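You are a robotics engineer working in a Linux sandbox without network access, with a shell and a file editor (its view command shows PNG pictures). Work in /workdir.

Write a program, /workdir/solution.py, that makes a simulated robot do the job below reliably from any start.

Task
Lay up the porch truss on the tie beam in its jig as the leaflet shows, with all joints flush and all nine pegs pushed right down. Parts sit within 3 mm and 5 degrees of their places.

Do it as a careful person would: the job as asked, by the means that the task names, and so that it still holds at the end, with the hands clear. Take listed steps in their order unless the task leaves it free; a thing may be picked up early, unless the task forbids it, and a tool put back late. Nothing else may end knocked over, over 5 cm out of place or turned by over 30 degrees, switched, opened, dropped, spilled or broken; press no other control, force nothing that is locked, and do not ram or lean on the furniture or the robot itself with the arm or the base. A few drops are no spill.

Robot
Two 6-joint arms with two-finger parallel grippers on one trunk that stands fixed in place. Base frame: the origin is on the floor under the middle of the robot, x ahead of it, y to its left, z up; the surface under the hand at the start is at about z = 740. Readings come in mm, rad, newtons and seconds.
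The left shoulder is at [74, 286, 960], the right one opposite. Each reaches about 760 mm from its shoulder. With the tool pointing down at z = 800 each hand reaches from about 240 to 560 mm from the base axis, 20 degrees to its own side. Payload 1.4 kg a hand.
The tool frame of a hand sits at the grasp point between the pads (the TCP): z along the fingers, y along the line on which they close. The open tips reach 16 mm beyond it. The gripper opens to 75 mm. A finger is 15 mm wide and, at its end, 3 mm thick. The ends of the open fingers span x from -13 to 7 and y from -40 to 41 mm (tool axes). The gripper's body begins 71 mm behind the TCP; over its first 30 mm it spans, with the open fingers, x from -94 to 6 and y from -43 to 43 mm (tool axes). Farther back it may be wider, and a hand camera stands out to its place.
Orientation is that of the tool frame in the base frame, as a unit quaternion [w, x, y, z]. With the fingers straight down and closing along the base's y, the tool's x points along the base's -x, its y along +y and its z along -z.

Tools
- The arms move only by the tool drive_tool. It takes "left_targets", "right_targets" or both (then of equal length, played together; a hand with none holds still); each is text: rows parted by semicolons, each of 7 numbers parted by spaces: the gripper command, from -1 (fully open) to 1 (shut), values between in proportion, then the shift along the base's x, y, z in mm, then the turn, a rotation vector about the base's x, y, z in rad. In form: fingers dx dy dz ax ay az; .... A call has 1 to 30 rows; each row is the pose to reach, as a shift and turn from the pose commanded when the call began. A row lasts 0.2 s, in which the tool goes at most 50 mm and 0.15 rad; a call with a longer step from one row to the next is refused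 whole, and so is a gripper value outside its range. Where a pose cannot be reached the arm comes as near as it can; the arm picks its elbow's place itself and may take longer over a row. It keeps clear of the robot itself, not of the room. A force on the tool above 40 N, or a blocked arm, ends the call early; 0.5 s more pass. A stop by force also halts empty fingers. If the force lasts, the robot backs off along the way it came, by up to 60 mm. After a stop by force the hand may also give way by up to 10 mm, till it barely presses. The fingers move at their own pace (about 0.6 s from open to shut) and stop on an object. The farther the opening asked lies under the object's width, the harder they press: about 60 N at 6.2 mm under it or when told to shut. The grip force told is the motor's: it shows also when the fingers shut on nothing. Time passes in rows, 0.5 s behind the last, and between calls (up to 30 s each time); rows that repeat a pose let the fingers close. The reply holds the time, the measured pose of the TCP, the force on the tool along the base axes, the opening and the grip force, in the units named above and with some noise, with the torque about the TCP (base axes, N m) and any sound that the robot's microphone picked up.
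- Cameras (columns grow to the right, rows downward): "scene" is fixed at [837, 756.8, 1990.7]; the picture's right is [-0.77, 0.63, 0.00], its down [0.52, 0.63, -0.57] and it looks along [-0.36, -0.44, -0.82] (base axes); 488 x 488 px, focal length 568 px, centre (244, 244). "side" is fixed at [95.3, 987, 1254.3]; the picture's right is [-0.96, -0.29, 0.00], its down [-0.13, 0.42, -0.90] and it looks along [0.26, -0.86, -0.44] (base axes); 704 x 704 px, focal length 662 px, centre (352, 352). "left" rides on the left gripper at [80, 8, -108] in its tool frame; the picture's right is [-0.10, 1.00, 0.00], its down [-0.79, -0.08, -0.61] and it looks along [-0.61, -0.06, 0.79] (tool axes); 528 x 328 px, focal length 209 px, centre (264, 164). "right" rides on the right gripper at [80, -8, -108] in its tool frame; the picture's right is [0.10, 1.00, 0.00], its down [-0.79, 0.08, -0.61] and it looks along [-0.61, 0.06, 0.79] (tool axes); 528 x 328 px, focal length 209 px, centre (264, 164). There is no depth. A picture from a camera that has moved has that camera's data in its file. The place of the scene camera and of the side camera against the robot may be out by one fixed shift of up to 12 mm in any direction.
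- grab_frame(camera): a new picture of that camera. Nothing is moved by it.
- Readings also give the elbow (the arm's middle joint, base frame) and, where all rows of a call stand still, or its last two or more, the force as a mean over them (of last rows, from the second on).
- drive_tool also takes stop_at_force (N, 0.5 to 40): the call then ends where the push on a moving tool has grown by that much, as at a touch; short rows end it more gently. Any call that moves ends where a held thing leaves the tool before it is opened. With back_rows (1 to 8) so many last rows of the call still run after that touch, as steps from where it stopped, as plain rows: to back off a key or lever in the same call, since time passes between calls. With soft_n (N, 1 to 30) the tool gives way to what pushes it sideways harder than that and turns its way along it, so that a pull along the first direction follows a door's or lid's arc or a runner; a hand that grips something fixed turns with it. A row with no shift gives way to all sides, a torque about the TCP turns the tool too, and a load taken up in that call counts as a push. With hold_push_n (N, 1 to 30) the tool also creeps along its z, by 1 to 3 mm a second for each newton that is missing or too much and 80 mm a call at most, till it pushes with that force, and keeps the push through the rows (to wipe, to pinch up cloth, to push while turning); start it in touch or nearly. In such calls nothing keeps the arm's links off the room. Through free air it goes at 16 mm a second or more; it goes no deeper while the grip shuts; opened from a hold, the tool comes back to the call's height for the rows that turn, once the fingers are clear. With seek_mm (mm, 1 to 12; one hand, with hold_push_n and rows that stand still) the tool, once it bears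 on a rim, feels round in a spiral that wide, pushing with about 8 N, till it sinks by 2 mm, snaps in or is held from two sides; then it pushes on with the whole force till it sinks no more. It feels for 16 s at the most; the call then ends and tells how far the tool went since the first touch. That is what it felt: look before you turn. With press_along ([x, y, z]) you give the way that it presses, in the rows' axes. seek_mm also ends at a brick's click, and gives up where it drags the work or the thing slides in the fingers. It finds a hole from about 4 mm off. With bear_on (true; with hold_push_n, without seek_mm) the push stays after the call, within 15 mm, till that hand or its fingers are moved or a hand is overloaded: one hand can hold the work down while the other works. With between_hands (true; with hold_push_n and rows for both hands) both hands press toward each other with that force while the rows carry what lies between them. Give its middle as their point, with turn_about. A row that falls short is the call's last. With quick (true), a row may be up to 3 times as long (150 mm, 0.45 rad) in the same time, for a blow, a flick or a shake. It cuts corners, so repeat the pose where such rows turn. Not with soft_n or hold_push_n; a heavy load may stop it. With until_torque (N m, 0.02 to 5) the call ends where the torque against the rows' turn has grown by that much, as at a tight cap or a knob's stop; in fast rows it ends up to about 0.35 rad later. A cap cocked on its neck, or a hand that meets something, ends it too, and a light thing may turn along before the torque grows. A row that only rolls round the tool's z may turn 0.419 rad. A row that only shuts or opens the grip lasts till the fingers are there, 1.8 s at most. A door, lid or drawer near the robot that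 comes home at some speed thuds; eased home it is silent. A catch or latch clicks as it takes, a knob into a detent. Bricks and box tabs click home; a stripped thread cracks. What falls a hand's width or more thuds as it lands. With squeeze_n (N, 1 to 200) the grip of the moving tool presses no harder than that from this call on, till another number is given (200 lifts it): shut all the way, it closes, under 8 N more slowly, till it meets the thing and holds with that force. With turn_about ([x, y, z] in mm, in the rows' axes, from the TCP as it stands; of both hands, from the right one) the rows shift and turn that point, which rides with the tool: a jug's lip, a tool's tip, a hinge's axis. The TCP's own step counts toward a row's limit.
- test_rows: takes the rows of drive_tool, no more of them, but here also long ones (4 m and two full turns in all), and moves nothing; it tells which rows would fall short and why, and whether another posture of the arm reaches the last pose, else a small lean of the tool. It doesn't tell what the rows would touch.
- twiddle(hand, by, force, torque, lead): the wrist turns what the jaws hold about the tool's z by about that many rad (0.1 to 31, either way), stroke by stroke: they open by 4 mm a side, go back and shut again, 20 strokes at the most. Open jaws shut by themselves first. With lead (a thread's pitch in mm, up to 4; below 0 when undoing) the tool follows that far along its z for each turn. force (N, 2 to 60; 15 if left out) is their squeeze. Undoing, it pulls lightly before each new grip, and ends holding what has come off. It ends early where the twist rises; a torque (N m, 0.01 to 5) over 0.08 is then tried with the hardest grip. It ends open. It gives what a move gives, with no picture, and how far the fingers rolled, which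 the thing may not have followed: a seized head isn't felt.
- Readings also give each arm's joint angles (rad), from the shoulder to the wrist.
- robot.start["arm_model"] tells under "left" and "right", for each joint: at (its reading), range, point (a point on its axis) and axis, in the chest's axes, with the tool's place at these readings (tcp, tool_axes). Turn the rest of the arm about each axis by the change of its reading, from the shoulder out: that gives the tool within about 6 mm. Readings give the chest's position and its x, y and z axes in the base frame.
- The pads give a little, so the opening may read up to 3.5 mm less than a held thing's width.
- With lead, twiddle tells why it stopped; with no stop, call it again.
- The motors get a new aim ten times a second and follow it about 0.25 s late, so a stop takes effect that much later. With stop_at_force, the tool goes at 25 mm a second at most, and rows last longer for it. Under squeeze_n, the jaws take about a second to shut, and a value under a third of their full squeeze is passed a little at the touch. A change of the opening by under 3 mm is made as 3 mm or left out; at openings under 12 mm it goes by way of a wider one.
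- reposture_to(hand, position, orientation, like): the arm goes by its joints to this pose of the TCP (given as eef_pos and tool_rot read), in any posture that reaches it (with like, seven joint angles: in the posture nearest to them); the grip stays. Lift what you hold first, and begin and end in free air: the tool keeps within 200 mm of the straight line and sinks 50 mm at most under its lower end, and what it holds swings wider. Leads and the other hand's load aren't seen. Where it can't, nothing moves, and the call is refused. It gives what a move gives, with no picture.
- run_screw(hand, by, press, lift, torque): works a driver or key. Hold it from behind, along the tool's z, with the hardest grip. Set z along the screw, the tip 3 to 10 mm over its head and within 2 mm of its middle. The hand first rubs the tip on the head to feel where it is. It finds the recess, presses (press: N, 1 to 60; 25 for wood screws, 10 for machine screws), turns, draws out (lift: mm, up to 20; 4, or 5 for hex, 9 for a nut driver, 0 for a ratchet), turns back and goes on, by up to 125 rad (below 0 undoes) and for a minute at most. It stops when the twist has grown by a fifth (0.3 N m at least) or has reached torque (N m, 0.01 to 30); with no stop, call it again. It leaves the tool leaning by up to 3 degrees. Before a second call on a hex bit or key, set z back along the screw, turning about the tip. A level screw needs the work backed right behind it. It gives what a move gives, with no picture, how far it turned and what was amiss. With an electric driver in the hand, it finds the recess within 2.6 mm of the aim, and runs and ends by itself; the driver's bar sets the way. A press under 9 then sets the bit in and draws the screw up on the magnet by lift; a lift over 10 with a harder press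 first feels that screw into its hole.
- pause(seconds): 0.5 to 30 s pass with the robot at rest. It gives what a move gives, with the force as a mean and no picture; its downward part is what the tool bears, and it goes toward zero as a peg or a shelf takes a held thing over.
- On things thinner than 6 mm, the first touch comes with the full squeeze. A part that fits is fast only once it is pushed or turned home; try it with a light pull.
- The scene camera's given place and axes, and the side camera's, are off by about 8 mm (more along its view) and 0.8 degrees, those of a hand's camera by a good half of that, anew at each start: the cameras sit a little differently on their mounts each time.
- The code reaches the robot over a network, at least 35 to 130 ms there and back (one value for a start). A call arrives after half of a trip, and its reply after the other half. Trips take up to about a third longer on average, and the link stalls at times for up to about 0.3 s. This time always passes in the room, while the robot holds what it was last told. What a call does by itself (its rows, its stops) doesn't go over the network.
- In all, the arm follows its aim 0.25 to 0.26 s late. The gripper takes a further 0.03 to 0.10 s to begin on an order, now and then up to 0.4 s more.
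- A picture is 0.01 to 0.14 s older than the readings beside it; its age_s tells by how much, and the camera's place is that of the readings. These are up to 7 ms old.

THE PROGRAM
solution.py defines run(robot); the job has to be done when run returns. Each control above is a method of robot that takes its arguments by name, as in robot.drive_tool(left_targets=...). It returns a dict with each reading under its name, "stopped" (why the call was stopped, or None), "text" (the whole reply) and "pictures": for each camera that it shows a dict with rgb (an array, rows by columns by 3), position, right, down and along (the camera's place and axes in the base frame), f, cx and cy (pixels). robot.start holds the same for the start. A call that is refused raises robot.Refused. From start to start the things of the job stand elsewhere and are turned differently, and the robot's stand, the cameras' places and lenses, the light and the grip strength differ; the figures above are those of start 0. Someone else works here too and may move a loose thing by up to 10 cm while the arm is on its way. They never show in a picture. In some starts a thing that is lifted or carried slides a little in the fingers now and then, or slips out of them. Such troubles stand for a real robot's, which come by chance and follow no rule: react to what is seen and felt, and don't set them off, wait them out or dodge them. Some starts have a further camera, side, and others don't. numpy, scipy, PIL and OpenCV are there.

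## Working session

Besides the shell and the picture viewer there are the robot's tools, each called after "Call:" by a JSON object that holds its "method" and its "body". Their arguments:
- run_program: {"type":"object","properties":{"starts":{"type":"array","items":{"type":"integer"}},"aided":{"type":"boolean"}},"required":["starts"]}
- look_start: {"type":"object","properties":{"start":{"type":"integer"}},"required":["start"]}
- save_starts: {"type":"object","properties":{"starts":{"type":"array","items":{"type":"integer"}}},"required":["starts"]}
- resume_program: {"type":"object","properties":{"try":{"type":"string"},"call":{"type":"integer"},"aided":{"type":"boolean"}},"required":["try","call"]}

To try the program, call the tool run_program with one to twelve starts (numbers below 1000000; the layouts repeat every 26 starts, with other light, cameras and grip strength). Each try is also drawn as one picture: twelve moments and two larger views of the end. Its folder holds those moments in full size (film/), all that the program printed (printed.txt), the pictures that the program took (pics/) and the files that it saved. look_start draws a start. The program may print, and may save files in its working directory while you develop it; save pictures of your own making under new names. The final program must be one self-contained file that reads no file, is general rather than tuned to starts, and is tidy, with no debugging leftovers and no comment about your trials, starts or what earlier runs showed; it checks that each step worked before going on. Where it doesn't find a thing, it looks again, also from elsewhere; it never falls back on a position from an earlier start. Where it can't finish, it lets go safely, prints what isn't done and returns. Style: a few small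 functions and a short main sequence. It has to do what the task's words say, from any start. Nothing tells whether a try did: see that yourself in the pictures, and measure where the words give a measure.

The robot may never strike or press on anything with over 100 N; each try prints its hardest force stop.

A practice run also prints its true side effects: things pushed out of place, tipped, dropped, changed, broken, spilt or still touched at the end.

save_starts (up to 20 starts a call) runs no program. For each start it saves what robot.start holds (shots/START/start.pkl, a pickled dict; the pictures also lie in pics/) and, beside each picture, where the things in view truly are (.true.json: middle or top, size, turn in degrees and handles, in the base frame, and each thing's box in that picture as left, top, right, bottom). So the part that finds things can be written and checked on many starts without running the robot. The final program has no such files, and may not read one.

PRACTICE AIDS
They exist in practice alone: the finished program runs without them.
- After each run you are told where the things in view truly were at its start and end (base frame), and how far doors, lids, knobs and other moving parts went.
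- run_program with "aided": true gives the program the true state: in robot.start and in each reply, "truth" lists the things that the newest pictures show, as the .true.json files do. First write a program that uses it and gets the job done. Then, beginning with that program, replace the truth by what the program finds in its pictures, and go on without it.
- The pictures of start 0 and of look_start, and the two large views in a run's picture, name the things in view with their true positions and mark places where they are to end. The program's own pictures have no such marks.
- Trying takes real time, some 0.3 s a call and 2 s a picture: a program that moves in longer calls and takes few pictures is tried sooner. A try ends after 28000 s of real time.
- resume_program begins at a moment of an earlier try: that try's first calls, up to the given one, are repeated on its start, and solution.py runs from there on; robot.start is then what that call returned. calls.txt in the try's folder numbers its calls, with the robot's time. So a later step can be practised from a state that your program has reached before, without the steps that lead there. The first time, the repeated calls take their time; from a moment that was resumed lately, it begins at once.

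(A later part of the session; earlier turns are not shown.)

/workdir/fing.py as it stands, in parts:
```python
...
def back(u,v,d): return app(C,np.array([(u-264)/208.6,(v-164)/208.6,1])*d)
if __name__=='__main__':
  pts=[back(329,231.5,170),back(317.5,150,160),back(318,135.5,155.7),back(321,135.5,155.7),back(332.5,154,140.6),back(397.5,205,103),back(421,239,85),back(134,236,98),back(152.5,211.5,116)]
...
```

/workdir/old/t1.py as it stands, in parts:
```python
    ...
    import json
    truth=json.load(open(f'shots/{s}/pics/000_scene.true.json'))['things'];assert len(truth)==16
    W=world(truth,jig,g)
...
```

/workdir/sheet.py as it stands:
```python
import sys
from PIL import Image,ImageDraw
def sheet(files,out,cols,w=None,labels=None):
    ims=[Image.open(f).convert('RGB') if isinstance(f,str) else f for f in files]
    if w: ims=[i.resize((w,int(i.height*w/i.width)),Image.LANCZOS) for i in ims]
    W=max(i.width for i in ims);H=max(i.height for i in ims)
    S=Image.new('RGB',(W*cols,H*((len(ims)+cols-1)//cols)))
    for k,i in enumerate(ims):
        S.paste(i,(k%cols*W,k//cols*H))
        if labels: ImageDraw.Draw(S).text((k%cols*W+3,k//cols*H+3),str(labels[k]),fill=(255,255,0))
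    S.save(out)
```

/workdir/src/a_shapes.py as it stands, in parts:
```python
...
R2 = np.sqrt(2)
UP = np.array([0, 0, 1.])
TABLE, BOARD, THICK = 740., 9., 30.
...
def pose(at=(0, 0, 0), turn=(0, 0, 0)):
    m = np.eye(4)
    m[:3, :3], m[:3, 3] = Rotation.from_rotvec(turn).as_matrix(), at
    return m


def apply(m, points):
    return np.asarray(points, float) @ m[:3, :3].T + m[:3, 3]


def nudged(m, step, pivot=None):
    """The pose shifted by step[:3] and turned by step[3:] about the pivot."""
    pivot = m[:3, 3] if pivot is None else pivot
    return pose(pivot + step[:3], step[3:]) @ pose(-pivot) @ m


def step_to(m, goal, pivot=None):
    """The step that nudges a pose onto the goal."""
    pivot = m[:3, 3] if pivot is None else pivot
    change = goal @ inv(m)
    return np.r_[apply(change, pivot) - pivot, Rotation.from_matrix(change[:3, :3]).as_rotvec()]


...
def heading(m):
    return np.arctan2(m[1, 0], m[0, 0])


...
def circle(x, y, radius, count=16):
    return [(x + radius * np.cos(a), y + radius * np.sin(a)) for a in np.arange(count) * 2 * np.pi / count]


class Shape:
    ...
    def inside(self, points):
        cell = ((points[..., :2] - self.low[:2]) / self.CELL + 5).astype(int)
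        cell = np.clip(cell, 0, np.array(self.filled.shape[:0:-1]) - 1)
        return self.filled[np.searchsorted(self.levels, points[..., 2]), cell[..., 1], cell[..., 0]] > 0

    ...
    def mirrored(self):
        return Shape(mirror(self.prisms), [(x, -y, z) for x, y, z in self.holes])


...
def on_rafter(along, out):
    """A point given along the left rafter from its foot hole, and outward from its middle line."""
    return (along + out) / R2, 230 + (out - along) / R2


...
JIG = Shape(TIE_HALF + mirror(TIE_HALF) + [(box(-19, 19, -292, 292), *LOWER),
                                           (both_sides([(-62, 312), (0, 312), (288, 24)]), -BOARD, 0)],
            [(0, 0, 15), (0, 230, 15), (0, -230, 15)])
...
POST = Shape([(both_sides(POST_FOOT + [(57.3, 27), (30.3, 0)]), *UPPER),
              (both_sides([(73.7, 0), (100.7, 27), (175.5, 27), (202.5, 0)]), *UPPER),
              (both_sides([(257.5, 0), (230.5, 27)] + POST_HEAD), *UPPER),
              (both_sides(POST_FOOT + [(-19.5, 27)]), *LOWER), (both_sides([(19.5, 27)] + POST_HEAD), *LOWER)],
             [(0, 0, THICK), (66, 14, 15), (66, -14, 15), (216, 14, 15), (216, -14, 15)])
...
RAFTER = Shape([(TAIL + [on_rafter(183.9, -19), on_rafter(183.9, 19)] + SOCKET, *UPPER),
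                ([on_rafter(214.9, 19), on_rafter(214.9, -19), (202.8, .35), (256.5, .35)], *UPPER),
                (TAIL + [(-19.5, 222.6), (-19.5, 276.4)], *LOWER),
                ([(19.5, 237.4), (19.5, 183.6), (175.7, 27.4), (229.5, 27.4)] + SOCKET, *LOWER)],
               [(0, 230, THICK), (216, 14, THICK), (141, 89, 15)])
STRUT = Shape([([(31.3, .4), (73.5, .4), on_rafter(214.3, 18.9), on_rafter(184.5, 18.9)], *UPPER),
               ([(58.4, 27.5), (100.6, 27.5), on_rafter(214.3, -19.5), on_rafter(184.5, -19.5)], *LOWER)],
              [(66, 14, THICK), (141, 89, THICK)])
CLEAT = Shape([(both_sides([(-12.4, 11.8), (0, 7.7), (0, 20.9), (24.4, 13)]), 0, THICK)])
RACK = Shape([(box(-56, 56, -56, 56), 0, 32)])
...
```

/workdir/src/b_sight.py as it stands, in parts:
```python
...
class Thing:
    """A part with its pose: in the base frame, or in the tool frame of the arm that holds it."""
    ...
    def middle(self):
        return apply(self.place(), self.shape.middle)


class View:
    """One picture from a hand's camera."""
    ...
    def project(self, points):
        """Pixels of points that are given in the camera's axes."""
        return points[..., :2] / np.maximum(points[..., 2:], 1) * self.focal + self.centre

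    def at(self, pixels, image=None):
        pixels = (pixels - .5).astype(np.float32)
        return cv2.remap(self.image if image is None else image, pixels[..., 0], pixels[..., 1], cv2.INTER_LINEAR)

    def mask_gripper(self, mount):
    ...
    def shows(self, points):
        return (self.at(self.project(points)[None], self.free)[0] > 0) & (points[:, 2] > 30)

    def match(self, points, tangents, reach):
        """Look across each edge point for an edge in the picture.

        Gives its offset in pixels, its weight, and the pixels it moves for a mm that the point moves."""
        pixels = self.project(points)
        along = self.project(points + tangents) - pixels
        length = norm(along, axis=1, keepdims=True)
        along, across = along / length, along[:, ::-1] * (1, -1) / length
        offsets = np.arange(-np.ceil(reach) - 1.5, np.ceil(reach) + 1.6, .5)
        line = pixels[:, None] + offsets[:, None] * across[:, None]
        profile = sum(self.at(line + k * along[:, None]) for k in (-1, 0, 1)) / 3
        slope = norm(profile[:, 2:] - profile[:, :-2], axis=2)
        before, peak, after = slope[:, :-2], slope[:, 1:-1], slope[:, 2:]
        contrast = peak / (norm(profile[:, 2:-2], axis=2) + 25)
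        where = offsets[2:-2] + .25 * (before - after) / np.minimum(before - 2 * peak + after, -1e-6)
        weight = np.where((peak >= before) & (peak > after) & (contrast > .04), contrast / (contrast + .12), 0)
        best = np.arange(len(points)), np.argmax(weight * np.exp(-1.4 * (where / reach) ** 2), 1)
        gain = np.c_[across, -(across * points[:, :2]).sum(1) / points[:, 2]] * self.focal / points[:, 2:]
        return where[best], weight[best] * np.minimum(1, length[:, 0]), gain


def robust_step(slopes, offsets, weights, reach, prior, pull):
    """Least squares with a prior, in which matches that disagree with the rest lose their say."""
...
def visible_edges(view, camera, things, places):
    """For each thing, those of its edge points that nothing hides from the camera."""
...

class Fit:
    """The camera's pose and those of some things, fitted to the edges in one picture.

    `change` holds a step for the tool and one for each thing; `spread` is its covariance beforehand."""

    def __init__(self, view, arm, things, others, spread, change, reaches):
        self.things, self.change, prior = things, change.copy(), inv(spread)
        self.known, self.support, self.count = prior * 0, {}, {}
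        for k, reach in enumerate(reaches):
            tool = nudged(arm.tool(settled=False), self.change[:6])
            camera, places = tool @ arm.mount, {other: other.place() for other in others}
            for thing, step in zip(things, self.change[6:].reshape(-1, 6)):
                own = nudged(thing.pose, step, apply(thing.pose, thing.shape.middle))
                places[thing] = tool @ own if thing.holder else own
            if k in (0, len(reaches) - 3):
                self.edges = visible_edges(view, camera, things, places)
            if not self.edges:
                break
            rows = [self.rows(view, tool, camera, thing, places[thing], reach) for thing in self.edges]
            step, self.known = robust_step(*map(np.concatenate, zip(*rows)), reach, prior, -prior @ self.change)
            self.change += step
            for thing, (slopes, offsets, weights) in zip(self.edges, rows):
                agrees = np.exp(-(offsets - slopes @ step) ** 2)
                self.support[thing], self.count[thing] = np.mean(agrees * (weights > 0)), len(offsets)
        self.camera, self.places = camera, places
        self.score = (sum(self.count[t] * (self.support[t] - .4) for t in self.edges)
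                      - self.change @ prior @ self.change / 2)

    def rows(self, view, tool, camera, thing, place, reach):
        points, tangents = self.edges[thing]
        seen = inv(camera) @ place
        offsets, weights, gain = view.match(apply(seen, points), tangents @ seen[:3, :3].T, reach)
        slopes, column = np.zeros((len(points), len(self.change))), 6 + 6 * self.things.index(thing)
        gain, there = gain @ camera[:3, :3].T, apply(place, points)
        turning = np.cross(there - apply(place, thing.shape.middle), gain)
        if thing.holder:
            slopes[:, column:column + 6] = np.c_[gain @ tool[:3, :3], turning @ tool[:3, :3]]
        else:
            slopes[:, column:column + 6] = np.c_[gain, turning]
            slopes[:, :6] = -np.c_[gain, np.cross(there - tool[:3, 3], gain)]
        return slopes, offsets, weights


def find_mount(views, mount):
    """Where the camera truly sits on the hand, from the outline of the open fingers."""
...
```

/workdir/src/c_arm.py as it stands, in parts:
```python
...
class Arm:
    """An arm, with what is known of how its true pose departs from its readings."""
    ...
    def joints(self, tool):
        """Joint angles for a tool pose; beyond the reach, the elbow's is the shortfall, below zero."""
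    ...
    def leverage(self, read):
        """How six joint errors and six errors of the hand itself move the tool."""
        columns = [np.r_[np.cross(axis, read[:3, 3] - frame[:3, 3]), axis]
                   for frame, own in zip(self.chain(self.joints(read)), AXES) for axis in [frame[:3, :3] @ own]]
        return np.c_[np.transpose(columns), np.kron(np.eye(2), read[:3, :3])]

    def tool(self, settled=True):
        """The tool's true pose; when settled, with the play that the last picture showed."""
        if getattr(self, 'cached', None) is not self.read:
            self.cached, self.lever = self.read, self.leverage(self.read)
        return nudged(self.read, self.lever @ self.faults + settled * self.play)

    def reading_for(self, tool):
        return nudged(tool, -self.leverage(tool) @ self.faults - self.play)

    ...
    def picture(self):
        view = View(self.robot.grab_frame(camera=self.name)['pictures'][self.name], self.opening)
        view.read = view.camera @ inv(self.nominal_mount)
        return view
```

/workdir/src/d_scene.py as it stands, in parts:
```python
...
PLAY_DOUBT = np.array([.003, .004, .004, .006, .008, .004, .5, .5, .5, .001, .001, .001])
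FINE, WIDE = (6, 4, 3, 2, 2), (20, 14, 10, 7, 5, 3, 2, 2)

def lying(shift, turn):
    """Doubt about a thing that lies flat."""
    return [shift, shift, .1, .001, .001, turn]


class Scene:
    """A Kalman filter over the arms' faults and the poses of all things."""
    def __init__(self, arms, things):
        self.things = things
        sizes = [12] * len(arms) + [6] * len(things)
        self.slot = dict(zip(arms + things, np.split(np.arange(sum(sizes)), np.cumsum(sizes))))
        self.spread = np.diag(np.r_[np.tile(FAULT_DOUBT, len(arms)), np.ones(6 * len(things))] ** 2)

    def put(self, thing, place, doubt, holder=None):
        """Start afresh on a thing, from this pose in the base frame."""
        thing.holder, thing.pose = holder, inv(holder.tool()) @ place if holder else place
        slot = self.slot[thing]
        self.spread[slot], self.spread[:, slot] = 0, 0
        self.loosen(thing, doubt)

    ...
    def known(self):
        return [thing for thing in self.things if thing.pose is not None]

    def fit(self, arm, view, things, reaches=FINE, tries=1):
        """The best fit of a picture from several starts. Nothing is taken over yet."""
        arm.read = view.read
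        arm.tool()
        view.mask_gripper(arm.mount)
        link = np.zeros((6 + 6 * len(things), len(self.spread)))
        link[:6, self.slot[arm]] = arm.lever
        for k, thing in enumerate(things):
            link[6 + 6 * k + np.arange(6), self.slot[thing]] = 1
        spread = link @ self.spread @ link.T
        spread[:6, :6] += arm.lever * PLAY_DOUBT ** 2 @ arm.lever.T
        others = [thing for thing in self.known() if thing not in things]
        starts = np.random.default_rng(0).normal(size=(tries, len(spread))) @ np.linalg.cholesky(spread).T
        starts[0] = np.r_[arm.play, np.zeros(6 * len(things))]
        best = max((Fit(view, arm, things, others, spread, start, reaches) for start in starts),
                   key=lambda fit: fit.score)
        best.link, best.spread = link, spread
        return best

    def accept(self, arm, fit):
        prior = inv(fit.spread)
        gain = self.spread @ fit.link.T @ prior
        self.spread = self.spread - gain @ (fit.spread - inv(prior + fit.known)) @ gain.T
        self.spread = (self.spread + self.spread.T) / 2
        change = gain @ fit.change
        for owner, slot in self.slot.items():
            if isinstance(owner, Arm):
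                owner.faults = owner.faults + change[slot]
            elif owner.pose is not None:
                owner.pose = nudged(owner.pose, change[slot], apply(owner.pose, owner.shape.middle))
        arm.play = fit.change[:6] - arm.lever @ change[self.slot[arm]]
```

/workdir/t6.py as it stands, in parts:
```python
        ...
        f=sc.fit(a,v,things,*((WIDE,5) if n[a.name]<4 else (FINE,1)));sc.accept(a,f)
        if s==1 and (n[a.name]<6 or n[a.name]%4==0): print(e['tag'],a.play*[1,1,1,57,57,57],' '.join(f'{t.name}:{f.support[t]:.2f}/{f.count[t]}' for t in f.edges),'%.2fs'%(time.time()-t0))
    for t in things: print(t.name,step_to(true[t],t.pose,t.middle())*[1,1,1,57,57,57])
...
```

View /workdir/v/a.png

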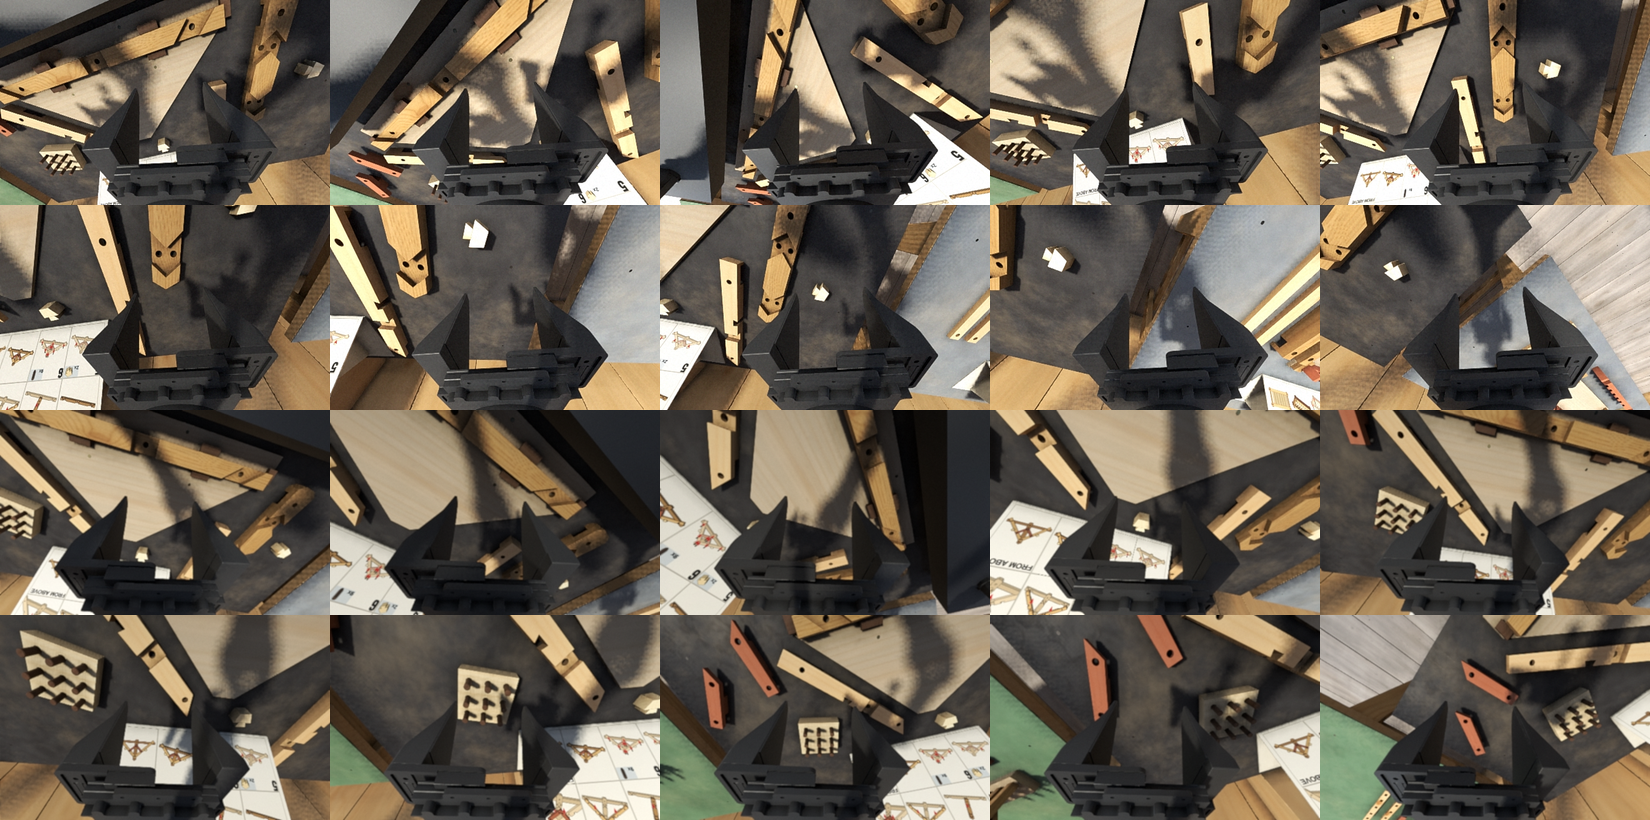

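```bash
cd /workdir; cat >> src/b_sight.py <<'E'


def edge_field(views, height, low, high, cell):
    """The edges in these pictures, laid on a level plane: a complex map whose angle is twice their direction."""
    grid = np.dstack(np.meshgrid(*(np.arange(a, b, cell / 2) for a, b in zip(low, high)), [height]))
    field, cover = 0, 1e-3
    for view in views:
        seen = apply(inv(view.camera), grid)
        pixels = view.project(seen)
        light = np.log(view.at(pixels) + 20)
        slope = (np.gradient(light, axis=1) + 1j * np.gradient(light, axis=0)) * 2 / cell
        edges = (slope ** 2).mean(2)
        weight = view.at(pixels, view.free) * (seen[..., 2] > 30) * (200 / norm(seen, axis=2)) ** 4
        field, cover = field - weight * edges / (abs(edges) + .04 ** 2), cover + weight
    field = np.dstack([(field / cover).real, (field / cover).imag]).astype(np.float32)
    return cv2.GaussianBlur(field, (0, 0), 1.5)[::2, ::2]


def likely_places(views, shape, floor, low, high, turns=(-np.pi, np.pi), cell=3., count=6):
    """Upright poses of a shape, with its middle between low and high, whose top edges the pictures show best."""
    top = (shape.points[:, 2] == shape.high[2]) | (shape.points[:, 2] == 0) & (shape is JIG)
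    points, tangents = (shape.points[top] - shape.middle) @ (1, 1j, 0), shape.tangents[top] @ (1, 1j, 0)
    half = int(abs(points).max() / cell) + 2
    field = edge_field(views, floor + shape.high[2], np.subtract(low, half * cell), np.add(high, half * cell), cell)
    best, best_turn = -1, 0
    for turn in np.arange(*turns, min(.1, 2 / half)):
        cells = points * np.exp(1j * turn) / cell + half * (1 + 1j)
        kernel = np.zeros((2 * half + 1,) * 2, np.complex64)
        np.add.at(kernel, (np.round(cells.imag).astype(int), np.round(cells.real).astype(int)),
                  (tangents * np.exp(1j * turn)) ** 2 / len(points))
        score = cv2.matchTemplate(field, np.dstack([kernel.real, kernel.imag]), cv2.TM_CCORR)
        best, best_turn = np.maximum(best, score), np.where(score > best, turn, best_turn)
    peaks = np.argwhere(best == cv2.dilate(best, np.ones((7, 7))))
    return [pose((*(low + cell * np.array([c, r])), floor), UP * best_turn[r, c]) @ pose(-shape.middle * (1, 1, 0))
            for r, c in sorted(peaks, key=lambda peak: -best[tuple(peak)])[:count]]
E
cat > dev.py <<'E'
import pickle,json,time,glob,sys,numpy as np
from PIL import Image
from sheet import sheet
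import os
exec(''.join(open(f).read() for f in sorted(glob.glob('/workdir/src/[a-z]_*.py'))),globals())
np.set_printoptions(precision=2,suppress=True,linewidth=200)
DEG=np.array([1,1,1,57.3,57.3,57.3])
exec(open('/workdir/dbgtools.py').read(),globals())
class Rb: pass
E
cat > dbgtools.py <<'E'
def truth_places(truth):
    "poses of the parts from a truth list (dev only)"
    out={}
    sel=lambda n:[t for t in truth if n in t['name']]
    def P(t):
        m=pose(t['centre'],UP*np.radians(t['yaw']));return m
    fr=dict(post=pose((119,0,15)))
    for m,s in((1,'L'),(-1,'R')):
        x,y=on_rafter((-52+343.8)/2,0);fr['rafter'+s]=pose((x,y*m,15),UP*m*np.pi*.75)
        t=(-15+.5+178/R2+19)/2;fr['strut'+s]=pose((52+t/R2,m*t/R2,15),UP*m*np.pi/4)
    for t in sel('post'): out['post']=P(t)@inv(fr['post'])
    for k in('rafter','strut'):
        for t,s in zip(sel(k),'LR'): out[k+s]=P(t)@inv(fr[k+s])
    for i,t in enumerate(sel('cleat')): out['cleat%d'%i]=P(t)@pose((0,-6,-15),UP*np.pi/2)
    pg=sel('peg')
    if len(pg)==9: c=np.mean([t['centre'] for t in pg],0);out['rack']=pose((c[0],c[1],740),UP*np.radians(pg[0]['yaw']))
    return out
def overlay(view,camera,places,z=2,only=None):
    im=cv2.resize((255*(np.clip(view.image,0,255)/255)**.65).astype('u1'),None,fx=z,fy=z,interpolation=cv2.INTER_CUBIC)
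    for t,(p,tg) in visible_edges(view,camera,only or list(places),places).items():
        seen=inv(camera)@places[t];d,w,_=view.match(apply(seen,p),tg@seen[:3,:3].T,2)
        for q,dd,ww in zip(view.project(apply(seen,p)),d,w):
            cv2.circle(im,tuple(((q*z-.5)*16).astype(int)),7*z,(0,200,0) if ww>0 and abs(dd)<.8 else (255,0,255),-1,cv2.LINE_AA,4)
    return Image.fromarray(im)
E
cat > t7.py <<'E'
from dev import *
ims=[]
for s in (0,3,5,7,11,14,22,24):
    rb=Rb();rb.start,log=pickle.load(open(f'runs/007_start{s}/log.pkl','rb'))
    arms=[Arm(rb,'left'),Arm(rb,'right')];jig=Thing('jig',JIG);sc=Scene(arms,[jig])
    T=truth_places(json.load(open(f'shots/{s}/pics/000_scene.true.json'))['things'])
    for a in arms:
        vs=[View(p,o) for h,p,o in log if h==a.name]
        for v in vs: v.read=v.camera@inv(a.nominal_mount)
        a.mount=find_mount(vs,a.mount)
        for v in vs: v.camera=v.read@a.mount;v.mask_gripper(a.mount)
        t0=time.time()
        c=likely_places(vs[:1],JIG,749,np.array([280,-250]),np.array([520,250]),(-.2,.2),5)
        res=[]
        for m in c:
            sc.put(jig,m,lying(30,.05));f=sc.fit(a,vs[0],[jig],WIDE,1)
            res.append((f.score,f.support.get(jig,0),f.count.get(jig,0),*m[:2,3],np.degrees(heading(m))))
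        print(s,a.name,step_to(a.nominal_mount,a.mount)[:3].round(1),'%.1fs'%(time.time()-t0),np.array(res)[:,1],np.array(max(res)).round(1))
E
python t7.py
```

```text
0 left [-1.7 -0.4  0.1] 0.4s [0.8  0.29 0.37 0.23 0.37 0.46] [ 473.2    0.8 1199.   222.1   -1.    -2. ]
0 right [ 3.3  0.2 -4. ] 0.4s [0.87 0.46 0.49 0.36 0.43 0.36] [ 571.1    0.9 1216.   232.3   61.6    4.2]
3 left [ 0.2 -0.5  5.7] 0.4s [0.88 0.43 0.47 0.43 0.51 0.41] [ 752.8    0.9 1561.   282.1  -60.3    2.7]
3 right [ 7.5 -2.9 -6. ] 0.4s [0.89 0.89 0.42 0.48 0.45 0.44] [ 764.9    0.9 1554.   287.1  -60.3    2.7]
5 left [0.7 3.1 1.8] 0.5s [0.43 0.89 0.53 0.35 0.3  0.28] [ 496.8    0.9 1014.   232.    90.9   -0.5]
5 right [-4.6  4.8  2.3] 0.5s [0.84 0.51 0.84 0.27 0.45 0.48] [ 520.5    0.8 1174.   242.   120.9   -0.5]
7 left [-2.2  1.1  1.8] 0.6s [0.81 0.42 0.54 0.45 0.4  0.47] [ 719.1    0.8 1738.   327.    -9.1   -0.5]
7 right [-3.3  2.8  0.9] 0.6s [0.88 0.65 0.46 0.51 0.48 0.49] [ 798.8    0.9 1680.   332.     7.8    1.1]
11 left [-1.6 -0.6  2.9] 0.6s [0.54 0.84 0.54 0.51 0.46 0.53] [ 644.9    0.8 1464.   327.   -77.2    1.1]
11 right [-7.1  1.6  2.1] 0.5s [0.81 0.81 0.43 0.49 0.4  0.44] [ 684.9    0.8 1674.   327.  -117.2    1.1]
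14 left [ 0.3 -1.4 -1.1] 0.5s [0.86 0.44 0.39 0.35 0.36 0.26] [ 720.8    0.9 1598.   262.1   49.7    2.7]
14 right [ 0.8  0.1 -6.7] 0.5s [0.89 0.52 0.42 0.44 0.47 0.52] [ 637.9    0.9 1309.   287.    75.9   -0.5]
22 left [ 0.5 -5.3 -5.3] 0.4s [0.87 0.52 0.42 0.45 0.52 0.49] [ 555.2    0.9 1180.   227.1 -111.    -2. ]
22 right [ 2.7  3.3 -0.5] 0.5s [0.57 0.82 0.83 0.33 0.36 0.24] [ 453.2    0.8 1069.   237.3  -93.4    4.2]
24 left [ 0.2  0.9 -2.7] 0.4s [0.88 0.45 0.48 0.46 0.61 0.4 ] [ 627.     0.9 1297.   267.2 -167.9   -3.6]
24 right [-2.3 -1.1  3.9] 0.4s [0.86 0.45 0.55 0.54 0.33 0.35] [ 543.9    0.9 1188.   282.1 -140.3    2.7]
```

```bash
cd /workdir; python - <<'E'
s=open('src/a_shapes.py').read()
s=s.replace("m[:3, :3], m[:3, 3] = Rotation.from_rotvec(turn).as_matrix(), at","m[:3, :3], m[:3, 3] = cv2.Rodrigues(np.array(turn, float))[0], at")
s=s.replace("Rotation.from_matrix(change[:3, :3]).as_rotvec()]","cv2.Rodrigues(change[:3, :3])[0][:, 0]]")
open('src/a_shapes.py','w').write(s)

s=open('src/b_sight.py').read()
a=s.index('class Fit:');b=s.index('    def rows(')
s=s[:a]+'''class Fit:
    """The camera's pose and those of some things, fitted to the edges in one picture.

    `change` holds a step for the tool and one for each thing; `spread` is its covariance beforehand."""

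    def __init__(self, view, arm, things, others, spread, change, reaches):
        self.things, self.change, prior = things, change.copy(), inv(spread)
        self.known, self.support, self.count = prior * 0, {}, {}
        expected = arm.true(view.read)
        for k, reach in enumerate(reaches):
            tool = nudged(expected, self.change[:6])
            camera, places = tool @ arm.mount, {other: other.place() for other in others}
            for thing, step in zip(things, self.change[6:].reshape(-1, 6)):
                own = nudged(thing.pose, step, apply(thing.pose, thing.shape.middle))
                places[thing] = tool @ own if thing.holder else own
            if k in (0, len(reaches) - 3):
                self.edges = visible_edges(view, camera, things, places)
            if not self.edges:
                break
            rows = [self.rows(view, tool, camera, thing, places[thing], reach) for thing in self.edges]
            step, self.known = robust_step(*map(np.concatenate, zip(*rows)), reach, prior, -prior @ self.change)
            self.change += step
            for thing, (slopes, offsets, weights) in zip(self.edges, rows):
                agrees = np.exp(-(offsets - slopes @ step) ** 2)
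                self.support[thing], self.count[thing] = np.mean(agrees * (weights > 0)), len(offsets)
        self.camera, self.places = camera, places
        self.confirmed = [thing for thing in self.edges if self.support[thing] > .58]
        self.score = (sum(self.count[t] * (self.support[t] - .4) for t in self.edges)
                      - self.change @ prior @ self.change / 2)

'''+s[b:]
open('src/b_sight.py','w').write(s)

s=open('src/c_arm.py').read()
a=s.index('    def tool(');b=s.index('    def reading_for')
s=s[:a]+'''    def true(self, read):
        return nudged(read, self.leverage(read) @ self.faults)

    def tool(self):
        """The tool's true pose, with the play that the last picture showed."""
        return nudged(self.true(self.read), self.play)

'''+s[b:]
open('src/c_arm.py','w').write(s)

s=open('src/d_scene.py').read()
a=s.index('    def fit(');b=s.index('    def accept(')
s=s[:a]+'''    def fit(self, arm, view, things, tries=1, reaches=FINE, start=None):
        """The best fit of a picture; what it does not confirm is tried again from elsewhere. Nothing is taken over."""
        lever = arm.leverage(view.read)
        link = np.zeros((6 + 6 * len(things), len(self.spread)))
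        link[:6, self.slot[arm]] = lever
        for k, thing in enumerate(things):
            link[6 + 6 * k + np.arange(6), self.slot[thing]] = 1
        spread = link @ self.spread @ link.T
        spread[:6, :6] += lever * PLAY_DOUBT ** 2 @ lever.T
        others = [thing for thing in self.known() if thing not in things]
        best = Fit(view, arm, things, others, spread, np.zeros(len(spread)) if start is None else start, reaches)
        for _ in range(tries - 1):
            if len(best.confirmed) == len(best.edges):
                break
            keep = np.repeat([any(not t.holder for t in best.confirmed)] + [t in best.confirmed for t in things], 6)
            start = np.where(keep, best.change, np.linalg.cholesky(spread) @ CHANCE.normal(size=len(spread)))
            best = max(best, Fit(view, arm, things, others, spread, start, reaches), key=lambda fit: fit.score)
        best.link, best.spread = link, spread
        return best

    def study(self, arm, view, tries=6, reaches=FINE):
        """Take over what a picture confirms of the known things, and tell which those are."""
        things = self.known()
        fit = self.fit(arm, view, things, tries, reaches)
        if len(fit.confirmed) < len(fit.edges):
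            start = fit.change[np.repeat([True] + [thing in fit.confirmed for thing in things], 6)]
            fit = self.fit(arm, view, [thing for thing in things if thing in fit.confirmed], 1, FINE[2:], start)
        self.accept(arm, fit)
        view.camera = fit.camera
        return fit.confirmed

    def search(self, views, shapes, floor, low, high, turns=(-np.pi, np.pi), rough=False):
        """Where one of these shapes shows best in the pictures, off the known things: (support, shape, pose)."""
        found = [(0, None, None)]
        for shape in shapes:
            self.probe.shape = shape
            for place in likely_places(views, shape, floor, low, high, turns, self.known()):
                self.put(self.probe, place, lying(30, .05) if rough else lying(3, 4 / norm(shape.high - shape.low)))
                nearest = sorted(views, key=lambda view: -view.worth(self.probe))[:3]
                fits = [self.fit(view.arm, view, [self.probe], 2, WIDE if rough else FINE) for view in nearest]
                counts = np.array([fit.count.get(self.probe, 0) for fit in fits])
                support = counts @ [fit.support.get(self.probe, 0) for fit in fits] / (counts.sum() + 20)
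                found.append((support, shape, max(fits, key=lambda fit: fit.score).places[self.probe]))
                self.probe.pose = None
        self.found = found
        return max(found, key=lambda option: option[0])

'''+s[b:]
s=s.replace('''        self.things = things
''','''        self.probe = Thing('probe', None)
        self.things = things = things + [self.probe]
''')
s=s.replace("arm.play = fit.change[:6] - arm.lever @ change[self.slot[arm]]","arm.play = fit.change[:6] - fit.link[:6] @ change")
s=s.replace("FINE, WIDE = (6, 4, 3, 2, 2), (20, 14, 10, 7, 5, 3, 2, 2)","FINE, WIDE = (7, 5, 3, 2, 2), (20, 14, 10, 7, 5, 3, 2, 2)\nCHANCE = np.random.default_rng(0)")
open('src/d_scene.py','w').write(s)

s=open('src/b_sight.py').read()
s=s.replace('''    def match(self''','''    def worth(self, thing):
        """How much of a thing the picture takes in, and from how near."""
        points = apply(inv(self.camera) @ thing.place(), thing.shape.points[::4])
        return np.mean(self.shows(points) / norm(points, axis=1))

    def match(self''')
s=s.replace("turns=(-np.pi, np.pi), cell=3., count=6):","turns, taken, cell=3., count=5):")
s=s.replace('''    best, best_turn = -1, 0
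''','''    grid = np.dstack([*np.mgrid[:len(field), :field.shape[1]][::-1], np.zeros(field.shape[:2])]) * cell
    for thing in taken:
        local = apply(inv(thing.place()), grid + (*(low - half * cell), floor + 1 if floor == TABLE else floor + 20))
        local[..., 2] = thing.shape.low[2] + 1 if floor == TABLE else local[..., 2]
        field[cv2.dilate(thing.shape.inside(local).astype(np.uint8), np.ones((3, 3))) > 0] = 0
    best, best_turn = -1, 0
''')
open('src/b_sight.py','w').write(s)
E
cat > t8.py <<'E'
from dev import *
def survey(s,verbose=True):
    rb=Rb();rb.start,log=pickle.load(open(f'runs/007_start{s}/log.pkl','rb'))
    arms=[Arm(rb,'left'),Arm(rb,'right')];jig=Thing('jig',JIG)
    RR,SR=RAFTER.mirrored(),STRUT.mirrored()
    P={n:Thing(n,sh) for n,sh in dict(post=POST,rafterL=RAFTER,rafterR=RR,rack=RACK,strutL=STRUT,strutR=SR,cleat0=CLEAT,cleat1=CLEAT).items()}
    sc=Scene(arms,[jig]+list(P.values()));V=[]
    T=truth_places(json.load(open(f'shots/{s}/pics/000_scene.true.json'))['things'])
    t0=time.time()
    for a in arms:
        vs=[View(p,o) for h,p,o in log if h==a.name];V+=vs
        for v in vs: v.read=v.camera@inv(a.nominal_mount);v.arm=a
        a.mount=find_mount(vs,a.mount)
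        for v in vs: v.camera=v.read@a.mount;v.mask_gripper(a.mount)
        if jig.pose is None:
            sup,_,m=sc.search(vs[:1],[JIG],749,np.array([280,-250]),np.array([520,250]),(-.2,.2),True);sc.put(jig,m,lying(30,.05))
        r=[len(sc.study(a,v,12,WIDE if k<4 else FINE)) for k,v in enumerate(vs)]
        if verbose: print(s,a.name,r,jig.pose[:2,3],np.degrees(heading(jig.pose)).round(2),'%.1fs'%(time.time()-t0))
    left=list(P.values())
    for group in(['post'],['rafterL','rafterR'],['rafterL','rafterR'],['rack'],['strutL','strutR'],['strutL','strutR'],['cleat0'],['cleat1']):
        g=[P[n] for n in group if P[n].pose is None]
        sup,shape,m=sc.search(V,[t.shape for t in g],740,np.array([190,-780]),np.array([720,700]))
        t=[t for t in g if t.shape is shape][0];sc.put(t,m,lying(3,4/norm(shape.high-shape.low)))
        errs=[step_to(T[n],m,t.middle())*DEG for n in T if n==t.name or n[:5]==t.name[:5]=='cleat']
        e=min(errs,key=lambda e:norm(e[:2]))
        if verbose: print('  ',t.name,np.sort([f[0] for f in sc.found])[::-1][:3],e[[0,1,5]].round(1),'%.1fs'%(time.time()-t0))
    return sc,V,arms,P,T,jig
if __name__=='__main__':
    for s in map(int,sys.argv[1:]): survey(s)
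E
python t8.py 0 22
```

```text
0 left [1, 1, 1, 1, 1, 1, 1, 1, 0, 0] [236.2   41.52] 0.71 1.9s
0 right [1, 1, 1, 1, 1, 1, 0, 1, 0, 0] [230.61  40.42] -0.45 2.5s
   post [0.66 0.5  0.34] [-3.9  1.4 -0.3] 7.4s
   rafterR [0.75 0.69 0.61] [-5.3 -0.3 -0.2] 19.0s
   rafterL [0.69 0.5  0.47] [-2.3  0.8 -0.2] 24.9s
   rack [0.82 0.36 0.29] [  9.1   1.7 179.9] 27.7s
   strutR [0.86 0.71 0.67] [-14.7  -2.3   0.5] 33.3s
   strutL [0.6  0.47 0.46] [-0.1  1.4 -0.6] 36.2s
   cleat0 [0.77 0.66 0.28] [-2.2  1.8  0.6] 38.2s
   cleat1 [0.65 0.28 0.22] [-4.   3.4 -0.5] 40.2s
22 left [1, 1, 1, 1, 1, 1, 0, 1, 0, 0] [ 235.68 -110.81] 0.12 1.4s
22 right [1, 1, 1, 1, 1, 1, 1, 1, 1, 1] [ 229.25 -110.89] -0.76 2.0s
   post [0.88 0.53 0.25] [-1.3 -2.6 -0.4] 7.0s
   rafterL [0.91 0.68 0.6 ] [-0.7 -2.9 -1.3] 18.6s
   rafterR [0.68 0.44 0.42] [-8.9 -0.9 -0.6] 24.5s
   rack [0.87 0.34 0.32] [  2.5 -12.5  88.7] 27.2s
   strutL [0.74 0.67 0.66] [-12.3   0.4  -1.1] 32.9s
   strutR [0.7  0.67 0.6 ] [-137.    68.5   40.1] 35.8s
   cleat0 [0.81 0.79 0.31] [-4.4 -5.1 -1. ] 37.7s
   cleat1 [0.79 0.29 0.28] [-1.9 -0.2 -1.4] 39.9s
```

```bash
cd /workdir; cat > t9.py <<'E'
from dev import *
def load(s):
    rb=Rb();rb.start,log=pickle.load(open(f'runs/007_start{s}/log.pkl','rb'))
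    arms=[Arm(rb,'left'),Arm(rb,'right')];V=[]
    for a in arms:
        vs=[View(p,o) for h,p,o in log if h==a.name];V+=vs
        for v in vs: v.read=v.camera@inv(a.nominal_mount);v.arm=a
        a.mount=find_mount(vs,a.mount)
        for v in vs: v.camera=v.read@a.mount;v.mask_gripper(a.mount)
    return arms,V,truth_places(json.load(open(f'shots/{s}/pics/000_scene.true.json'))['things'])
SH=dict(jig=JIG,post=POST,rafterL=RAFTER,rafterR=RAFTER.mirrored(),rack=RACK,strutL=STRUT,strutR=STRUT.mirrored(),cleat0=CLEAT,cleat1=CLEAT)
J={0:(235,40),22:(235,-110),3:(285,-60),5:(235,90),7:(335,-10),11:(335,-110),14:(285,40),24:(285,-160)}
if __name__=='__main__':
  out={}
  for s in map(int,sys.argv[1:]):
    arms,V,T=load(s);T['jig']=pose((*J[s],749))
    P={n:Thing(n,sh) for n,sh in SH.items()};sc=Scene(arms,list(P.values()))
    for n,t in P.items(): sc.put(t,T[n],lying(.5,.005))
    S0=sc.spread.copy()
    for k in range(2):
        sc.spread=S0.copy();rows=[]
        for v in V:
            a=v.arm;c=sc.study(a,v,12,WIDE if k==0 else FINE)
            if k==1:
                f=sc.fit(a,v,sc.known());tool=v.camera@inv(a.mount)
                rows.append((a.name,v.read,tool,f.known[:6,:6]))
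                if len(sys.argv)<3: print(a.name[0],(step_to(v.read,tool)*DEG).round(1),(a.play*DEG).round(1),' '.join(f'{t.name}:{f.support[t]:.2f}' for t in f.edges))
    out[s]=rows
    for a in arms: print(s,a.name,a.faults*([57]*6+[1]*3+[57]*3))
  pickle.dump(out,open('calib.pkl','wb'))
E
python t9.py 0
```

```text
l [ 3.   0.2 -1.3  2.7 -2.3  2.8] [ 0.1  0.1 -0.   0.  -0.  -0. ] jig:0.81 rafterL:0.77 rafterR:0.71 strutL:0.65 cleat0:0.69 cleat1:0.79
l [ 2.8  1.1 -1.6  2.3 -2.5  3.1] [ 0.5  0.8 -0.5  0.1  0.1  0.2] jig:0.82 rafterL:0.74 rafterR:0.77 strutL:0.71 cleat1:0.90
l [ 0.9  0.9  0.5  2.2 -1.9  2.9] [-0.3 -0.6 -0.4 -0.2  0.2 -0. ] jig:0.83 rafterL:0.82 rafterR:0.74 cleat1:0.77
l [ 0.1 -0.4 -0.1  2.3 -1.3  3. ] [-0.9 -0.7  0.7 -0.1  0.1 -0.2] jig:0.94 rafterL:0.80 rafterR:0.74 rack:0.85 cleat0:0.94 cleat1:0.91
l [ 2.4 -0.3  0.6  2.8 -0.8  2.7] [ 0.9 -1.6  0.3 -0.4 -0.2 -0.1] jig:0.77 post:0.81 rafterL:0.66 rafterR:0.74 cleat0:0.65 cleat1:0.77
l [ 0.6 -3.1  0.3  2.3 -0.3  3. ] [-0.  -2.5  0.5 -0.3 -0.  -0.1] jig:0.97 post:0.73 rafterL:0.71 rafterR:0.70 cleat0:0.84 cleat1:0.84
l [ 0.2 -3.3 -0.5  1.9  0.6  3.2] [-0.1 -2.7 -0.6 -0.5 -0.1  0.1] jig:0.92 post:0.75 rafterL:0.80 cleat0:0.71 cleat1:0.67
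l [ 2.4 -0.9 -0.6  2.4  0.5  2.7] [ 1.6 -1.7 -0.8 -0.4 -0.3 -0.1] jig:0.92 post:0.65 rafterL:0.69 cleat0:0.83 cleat1:0.78
l [ 3.2 -4.2 -2.3  1.2  1.2  3.1] [ 2.2 -3.2 -2.2 -0.9 -0.4  0.2] post:0.73 rafterL:0.98 cleat0:0.76 cleat1:0.55
l [ 3.  -1.2 -2.6  1.2  1.7  2.5] [ 2.3 -1.7 -2.3 -0.6 -0.4 -0.2] post:0.68 rafterL:0.79 cleat0:0.78 cleat1:0.69
r [ 3.3 -6.3 -0.3 -1.6  1.9 -3.9] [ 0.2 -0.3 -0.  -0.1 -0.  -0. ] jig:0.88 rafterL:0.95 rafterR:0.86 rack:0.92 strutL:0.93
r [ 3.2 -7.9 -1.8 -1.9  1.7 -4. ] [-0.1 -0.8 -0.4 -0.1  0.  -0.1] jig:0.86 rafterL:0.86 rafterR:0.81 rack:0.95
r [-0.9 -4.9 -1.2 -1.   1.8 -3.8] [ 0.3  0.6  0.   0.2 -0.1  0.1] jig:0.85 rafterR:0.82 rack:0.71
r [-0.4 -4.5 -1.  -0.4  2.1 -3.6] [-0.7  2.8  0.8  0.2 -0.1  0.2] jig:0.95 rafterL:0.92 rafterR:0.82 rack:0.90 cleat0:0.82 cleat1:0.82
r [ 0.6 -0.   0.9  0.3  1.7 -3.8] [ 1.9  3.2  0.7  0.4 -0.4  0. ] jig:0.78 rafterR:0.90 rack:0.93 strutL:0.92 strutR:0.86
r [-0.7  0.1 -0.4  1.   1.8 -3.6] [ 1.3  4.2  0.9  0.4 -0.3  0.1] jig:0.90 rafterL:0.83 rafterR:0.88 rack:0.90
r [-0.5  2.6 -0.4  2.   1.3 -3.9] [ 2.6  4.4  0.2  0.6 -0.5 -0.1] rafterR:0.88 rack:0.85
r [ 2.2  3.   0.5  1.6  1.2 -3.7] [ 3.3  3.4  0.3  0.5 -0.6  0.1] jig:0.75 rafterR:0.79 rack:0.77 strutL:0.91 strutR:0.92
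r [-3.5  3.1 -3.1  2.4  1.5 -3.9] [-1.4  1.9 -1.9  0.6  0.4 -0. ] rack:0.35 strutR:0.31
r [ 6.4  4.9 -1.7  2.7 -0.2 -3.7] [ 6.8  3.6 -1.6  0.7 -1.   0.2] rack:0.24 strutL:0.20 strutR:0.62
0 left [-0.74  0.17  0.06  0.04 -2.24 -3.79 -1.04 -0.09 -0.55 -0.04 -0.31 -0.02]
0 right [-0.65  0.48  0.18  1.37 -0.94  3.02 -4.95 -1.24 -1.58 -0.14  0.01  0.04]
```

```bash
cd /workdir; sed -i 's/^    S0=sc.spread.copy()/    S0=sc.spread.copy();PLAY_DOUBT[:]=[.006,.006,.006,.008,.01,.006,1.5,1.5,1.5,.002,.002,.002]/' t9.py; python t9.py 0 3 5 7 11 14 22 24 >/dev/null; cat > t10.py <<'E'
from t9 import *
out=pickle.load(open('calib.pkl','rb'))
rb=Rb();rb.start=pickle.load(open('shots/0/start.pkl','rb'));A={n:Arm(rb,n) for n in('left','right')}
def feats(a,read,prev,kind):
    L=a.leverage(read);q=a.joints(read);cols=[L];pr=[.02]*5+[.06]+[3]*3+[.005]*3
    if 'base' in kind:
        cols.append(np.eye(6)[:,:3]);pr+=[3]*3
    if 'tilt' in kind:
        cols.append(np.array([np.r_[np.cross(e,read[:3,3]-a.base),e] for e in np.eye(3)[:2]]).T);pr+=[.01]*2
    if 'gain' in kind:
        cols.append(L[:,:6]*(q-[0,.5,1.5,1.2,0,0]));pr+=[.02]*6
    if 'g0' in kind:
        cols.append(L[:,:1]*q[0]);pr+=[.02]
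    if 'lash' in kind:
        cols.append(L[:,:6]*np.sign(q-a.joints(prev)));pr+=[.005]*6
    if 'flex' in kind:
        r=norm(read[:2,3]-a.base[:2])-380
        cols.append(L[:,1:3]*r/100);pr+=[.005]*2
    return np.hstack(cols),np.array(pr)
for kind in([],['base'],['tilt'],['g0'],['gain'],['lash'],['flex'],['base','tilt'],['g0','lash'],['gain','lash'],['base','tilt','gain','lash','flex']):
    R=[];X=[];LO=[]
    for s,rows in out.items():
        for n,a in A.items():
            rr=[r for r in rows if r[0]==n];Js=[];ys=[];W=[]
            for k,(_,read,tool,known) in enumerate(rr):
                J,pr=feats(a,read,rr[k-1][1] if k else read,kind)
                C=inv(known+np.diag([1e-3]*3+[10]*3))+np.diag(np.array([.7]*3+[.003]*3)**2)
                Js.append(J);ys.append(step_to(read,tool));W.append(inv(C))
            def sol(ix): return solve(sum(Js[i].T@W[i]@Js[i] for i in ix)+np.diag(pr**-2.),sum(Js[i].T@W[i]@ys[i] for i in ix))
            x=sol(range(10));X.append(x)
            for i in range(10):
                if W[i][0,0]>1:
                    R.append(ys[i]-Js[i]@x);LO.append(ys[i]-Js[i]@sol([j for j in range(10) if j!=i]))
    print(kind,len(R),np.std(R,0)*DEG,np.std(LO,0)*DEG)
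    if kind in(['g0'],['lash'],['gain'],['tilt'],['flex']): X=np.array(X)[:,12:]*57;print('   ',X.mean(0),X.std(0))
E
python t10.py
```

```text
[] 154 [2.62 3.09 1.3  0.39 0.31 0.17] [3.42 3.84 1.5  0.49 0.36 0.19]
['base'] 154 [1.42 1.67 1.35 0.39 0.32 0.17] [2.12 2.25 1.51 0.46 0.36 0.19]
['tilt'] 154 [2.54 3.02 1.15 0.28 0.3  0.17] [3.3  3.74 1.45 0.34 0.35 0.19]
    [ 0.07 -0.9 ] [0.23 0.56]
['g0'] 154 [1.92 2.11 1.37 0.41 0.31 0.35] [2.73 2.86 1.55 0.49 0.35 0.4 ]
    [-0.31] [0.58]
['gain'] 154 [1.78 2.05 1.26 0.4  0.3  0.34] [2.64 2.85 1.49 0.5  0.37 0.44]
    [-0.32 -0.53 -0.44 -0.57 -0.87 -0.12] [0.62 0.53 0.36 1.01 0.61 0.56]
['lash'] 154 [2.24 2.73 1.27 0.4  0.28 0.19] [3.22 3.66 1.57 0.53 0.36 0.27]
    [-0.16 -0.09 -0.15 -0.04  0.13 -0.06] [0.23 0.11 0.12 0.08 0.2  0.05]
['flex'] 154 [2.54 3.1  1.23 0.4  0.3  0.17] [3.45 3.93 1.46 0.5  0.36 0.19]
    [-0.18  0.24] [0.12 0.1 ]
['base', 'tilt'] 154 [1.45 1.66 0.99 0.21 0.26 0.17] [2.14 2.29 1.28 0.28 0.32 0.19]
['g0', 'lash'] 154 [1.57 1.92 1.28 0.4  0.28 0.34] [2.6  2.9  1.58 0.51 0.36 0.45]
['gain', 'lash'] 154 [1.47 1.77 1.21 0.39 0.28 0.32] [2.56 2.71 1.58 0.53 0.41 0.48]
['base', 'tilt', 'gain', 'lash', 'flex'] 154 [1.08 1.49 0.89 0.21 0.22 0.13] [2.04 2.5  1.38 0.33 0.33 0.24]
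```

```bash
cd /workdir; cat >> t10.py <<'E'
    if kind==['base','tilt']:
        X=np.array(X)*([57]*6+[1]*3+[57]*3+[1]*3+[57]*2);print(X.round(1));print(X.mean(0),X.std(0))
E
python t10.py | sed -n 13,31p; python - <<'E'
import pickle
for s in (0,3,5,7):
    st=pickle.load(open(f'/workdir/shots/{s}/start.pkl','rb'));print([ (k,st[k]) for k in st if 'chest' in k])
E
```

```text
['base', 'tilt'] 154 [1.45 1.66 0.99 0.21 0.26 0.17] [2.14 2.29 1.28 0.28 0.32 0.19]
[[ -0.7   0.8   0.2   0.2  -2.3  -3.8   0.5  -0.7  -3.5  -0.1  -0.5  -0.    3.8  -0.2  -3.2  -0.2  -0.8]
 [ -0.6   1.1   0.6   1.2  -1.1   3.   -0.2   0.4  -3.5   0.   -0.2   0.    8.   -1.8  -0.6   0.1  -0.7]
 [ -0.2   0.8   0.1  -0.1  -1.2   2.2  -0.1  -0.2  -2.3  -0.   -0.2   0.    1.3  -2.9  -2.8  -0.1  -0.8]
 [ -1.    0.9   0.2   0.1  -2.    1.5  -1.2   1.   -2.5  -0.1   0.1   0.    0.8  -1.9  -1.3  -0.2  -0.8]
 [ -0.1   1.3  -0.4  -0.7  -0.2  -0.1  -0.8  -0.3  -1.5  -0.   -0.3   0.   -3.3  -0.3  -3.2   0.1  -1.3]
 [ -0.4   1.3   0.9   1.7  -0.6  -1.4  -1.8  -1.9  -4.3  -0.3  -0.3   0.    9.5   2.1   0.6  -0.1  -0.7]
 [  0.3   0.7   0.2  -0.4   0.9  -0.5  -0.2  -1.1  -2.   -0.1  -0.4   0.    0.4   1.5  -3.1   0.1  -0.9]
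 [ -1.    1.1   0.1   1.4  -0.1   0.1  -3.2   4.   -5.1  -0.2   0.6  -0.    4.4   2.4  -3.2  -0.2  -0.5]
 [  0.2   0.8  -1.1  -2.2   0.8   1.3   0.1  -1.5  -1.1  -0.   -0.3   0.  -11.4   0.5  -3.3   0.2  -0.7]
 [ -0.8  -0.5   1.4  -0.1  -0.5   0.7  -1.    1.   -6.    0.3  -0.   -0.    6.8   0.6  -5.3  -0.1  -0. ]
 [ -0.7   0.6  -1.4  -2.6  -3.8   1.3   1.7  -2.7  -1.   -0.2  -0.6   0.  -12.8  -4.7  -2.9  -0.3  -0.4]
 [ -0.5   1.5   0.5   3.5   1.4   0.2  -3.3  -3.  -10.7  -0.   -0.    0.    8.9   5.   -2.9  -0.1  -0.2]
 [ -0.1   0.6   0.2  -0.   -0.1  -1.8   0.3  -0.4  -2.3   0.2  -0.2  -0.    1.6   0.8  -2.5   0.1  -0.6]
 [ -0.4   1.2   0.5   1.2  -0.4   3.6   0.2   0.8  -3.8   0.   -0.1   0.    7.6  -2.   -2.4   0.   -1.1]
 [  0.1   0.7   0.6   0.1   0.6  -4.1  -1.2   0.6  -2.    0.1  -0.3  -0.    2.2   2.5  -1.6   0.1  -0.9]
 [ -0.5   1.    0.2   0.5   0.3   1.4  -0.5   1.5  -2.2   0.2   0.1  -0.    3.7  -0.   -1.1   0.   -0.8]]
[-0.41  0.87  0.19  0.23 -0.53  0.23 -0.66 -0.15 -3.36 -0.02 -0.17  0.    1.96  0.11 -2.44 -0.05 -0.7 ] [0.39 0.44 0.67 1.4  1.29 2.11 1.26 1.68 2.35 0.16 0.26 0.02 6.32 2.32 1.31 0.14 0.3 ]
['g0', 'lash'] 154 [1.57 1.92 1.28 0.4  0.28 0.34] [2.6  2.9  1.58 0.51 0.36 0.45]
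[('chest position', [-0.1, -0.1, 960.2]), ('chest axes', [[1.0, -0.0004, 0.0], [0.0004, 1.0, 0.0], [0.0, 0.0, 1.0]])]
[('chest position', [-0.0, -0.1, 960.1]), ('chest axes', [[1.0, -0.0004, 0.0], [0.0004, 1.0, 0.0], [0.0, 0.0, 1.0]])]
[('chest position', [-0.0, -0.0, 959.9]), ('chest axes', [[1.0, -0.0004, 0.0], [0.0004, 1.0, 0.0], [0.0, 0.0, 1.0]])]
[('chest position', [0.0, 0.1, 960.0]), ('chest axes', [[1.0, -0.0004, 0.0], [0.0004, 1.0, 0.0], [0.0, 0.0, 1.0]])]
```

```bash
cd /workdir; sed -i "s/^for kind in(.*/for kind in(['base','tilt'],['base','tilt','flex'],['base','tilt','lash'],['base','tilt','gain'],['base','tilt','g0']):/; s/pr+=\[3\]\*3$/pr+=[8]*3/; s/^    if kind in(\['g0'\].*/    print('   ',np.mean(X,0)[17:]*57,np.std(X,0)[17:]*57)/; s/^    if kind==.*/    if 0:/" t10.py; python t10.py
```

```text
['base', 'tilt'] 154 [1.41 1.67 0.99 0.21 0.26 0.17] [2.1  2.31 1.28 0.28 0.32 0.19]
    [] []
['base', 'tilt', 'flex'] 154 [1.3  1.68 0.94 0.21 0.24 0.17] [1.96 2.39 1.26 0.28 0.31 0.19]
    [-0.14  0.3 ] [0.16 0.13]
['base', 'tilt', 'lash'] 154 [1.16 1.53 0.95 0.22 0.24 0.15] [2.02 2.46 1.31 0.33 0.33 0.2 ]
    [-0.13 -0.11 -0.13 -0.05  0.05 -0.05] [0.09 0.1  0.11 0.05 0.14 0.03]
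['base', 'tilt', 'gain'] 154 [1.25 1.67 0.95 0.21 0.24 0.14] [1.97 2.44 1.28 0.29 0.31 0.21]
    [-0.09 -0.47 -0.69 -0.69 -0.39  0.04] [0.13 0.6  0.37 0.56 0.54 0.22]
['base', 'tilt', 'g0'] 154 [1.38 1.67 1.01 0.22 0.26 0.14] [2.13 2.34 1.31 0.28 0.32 0.18]
    [-0.12] [0.13]
```

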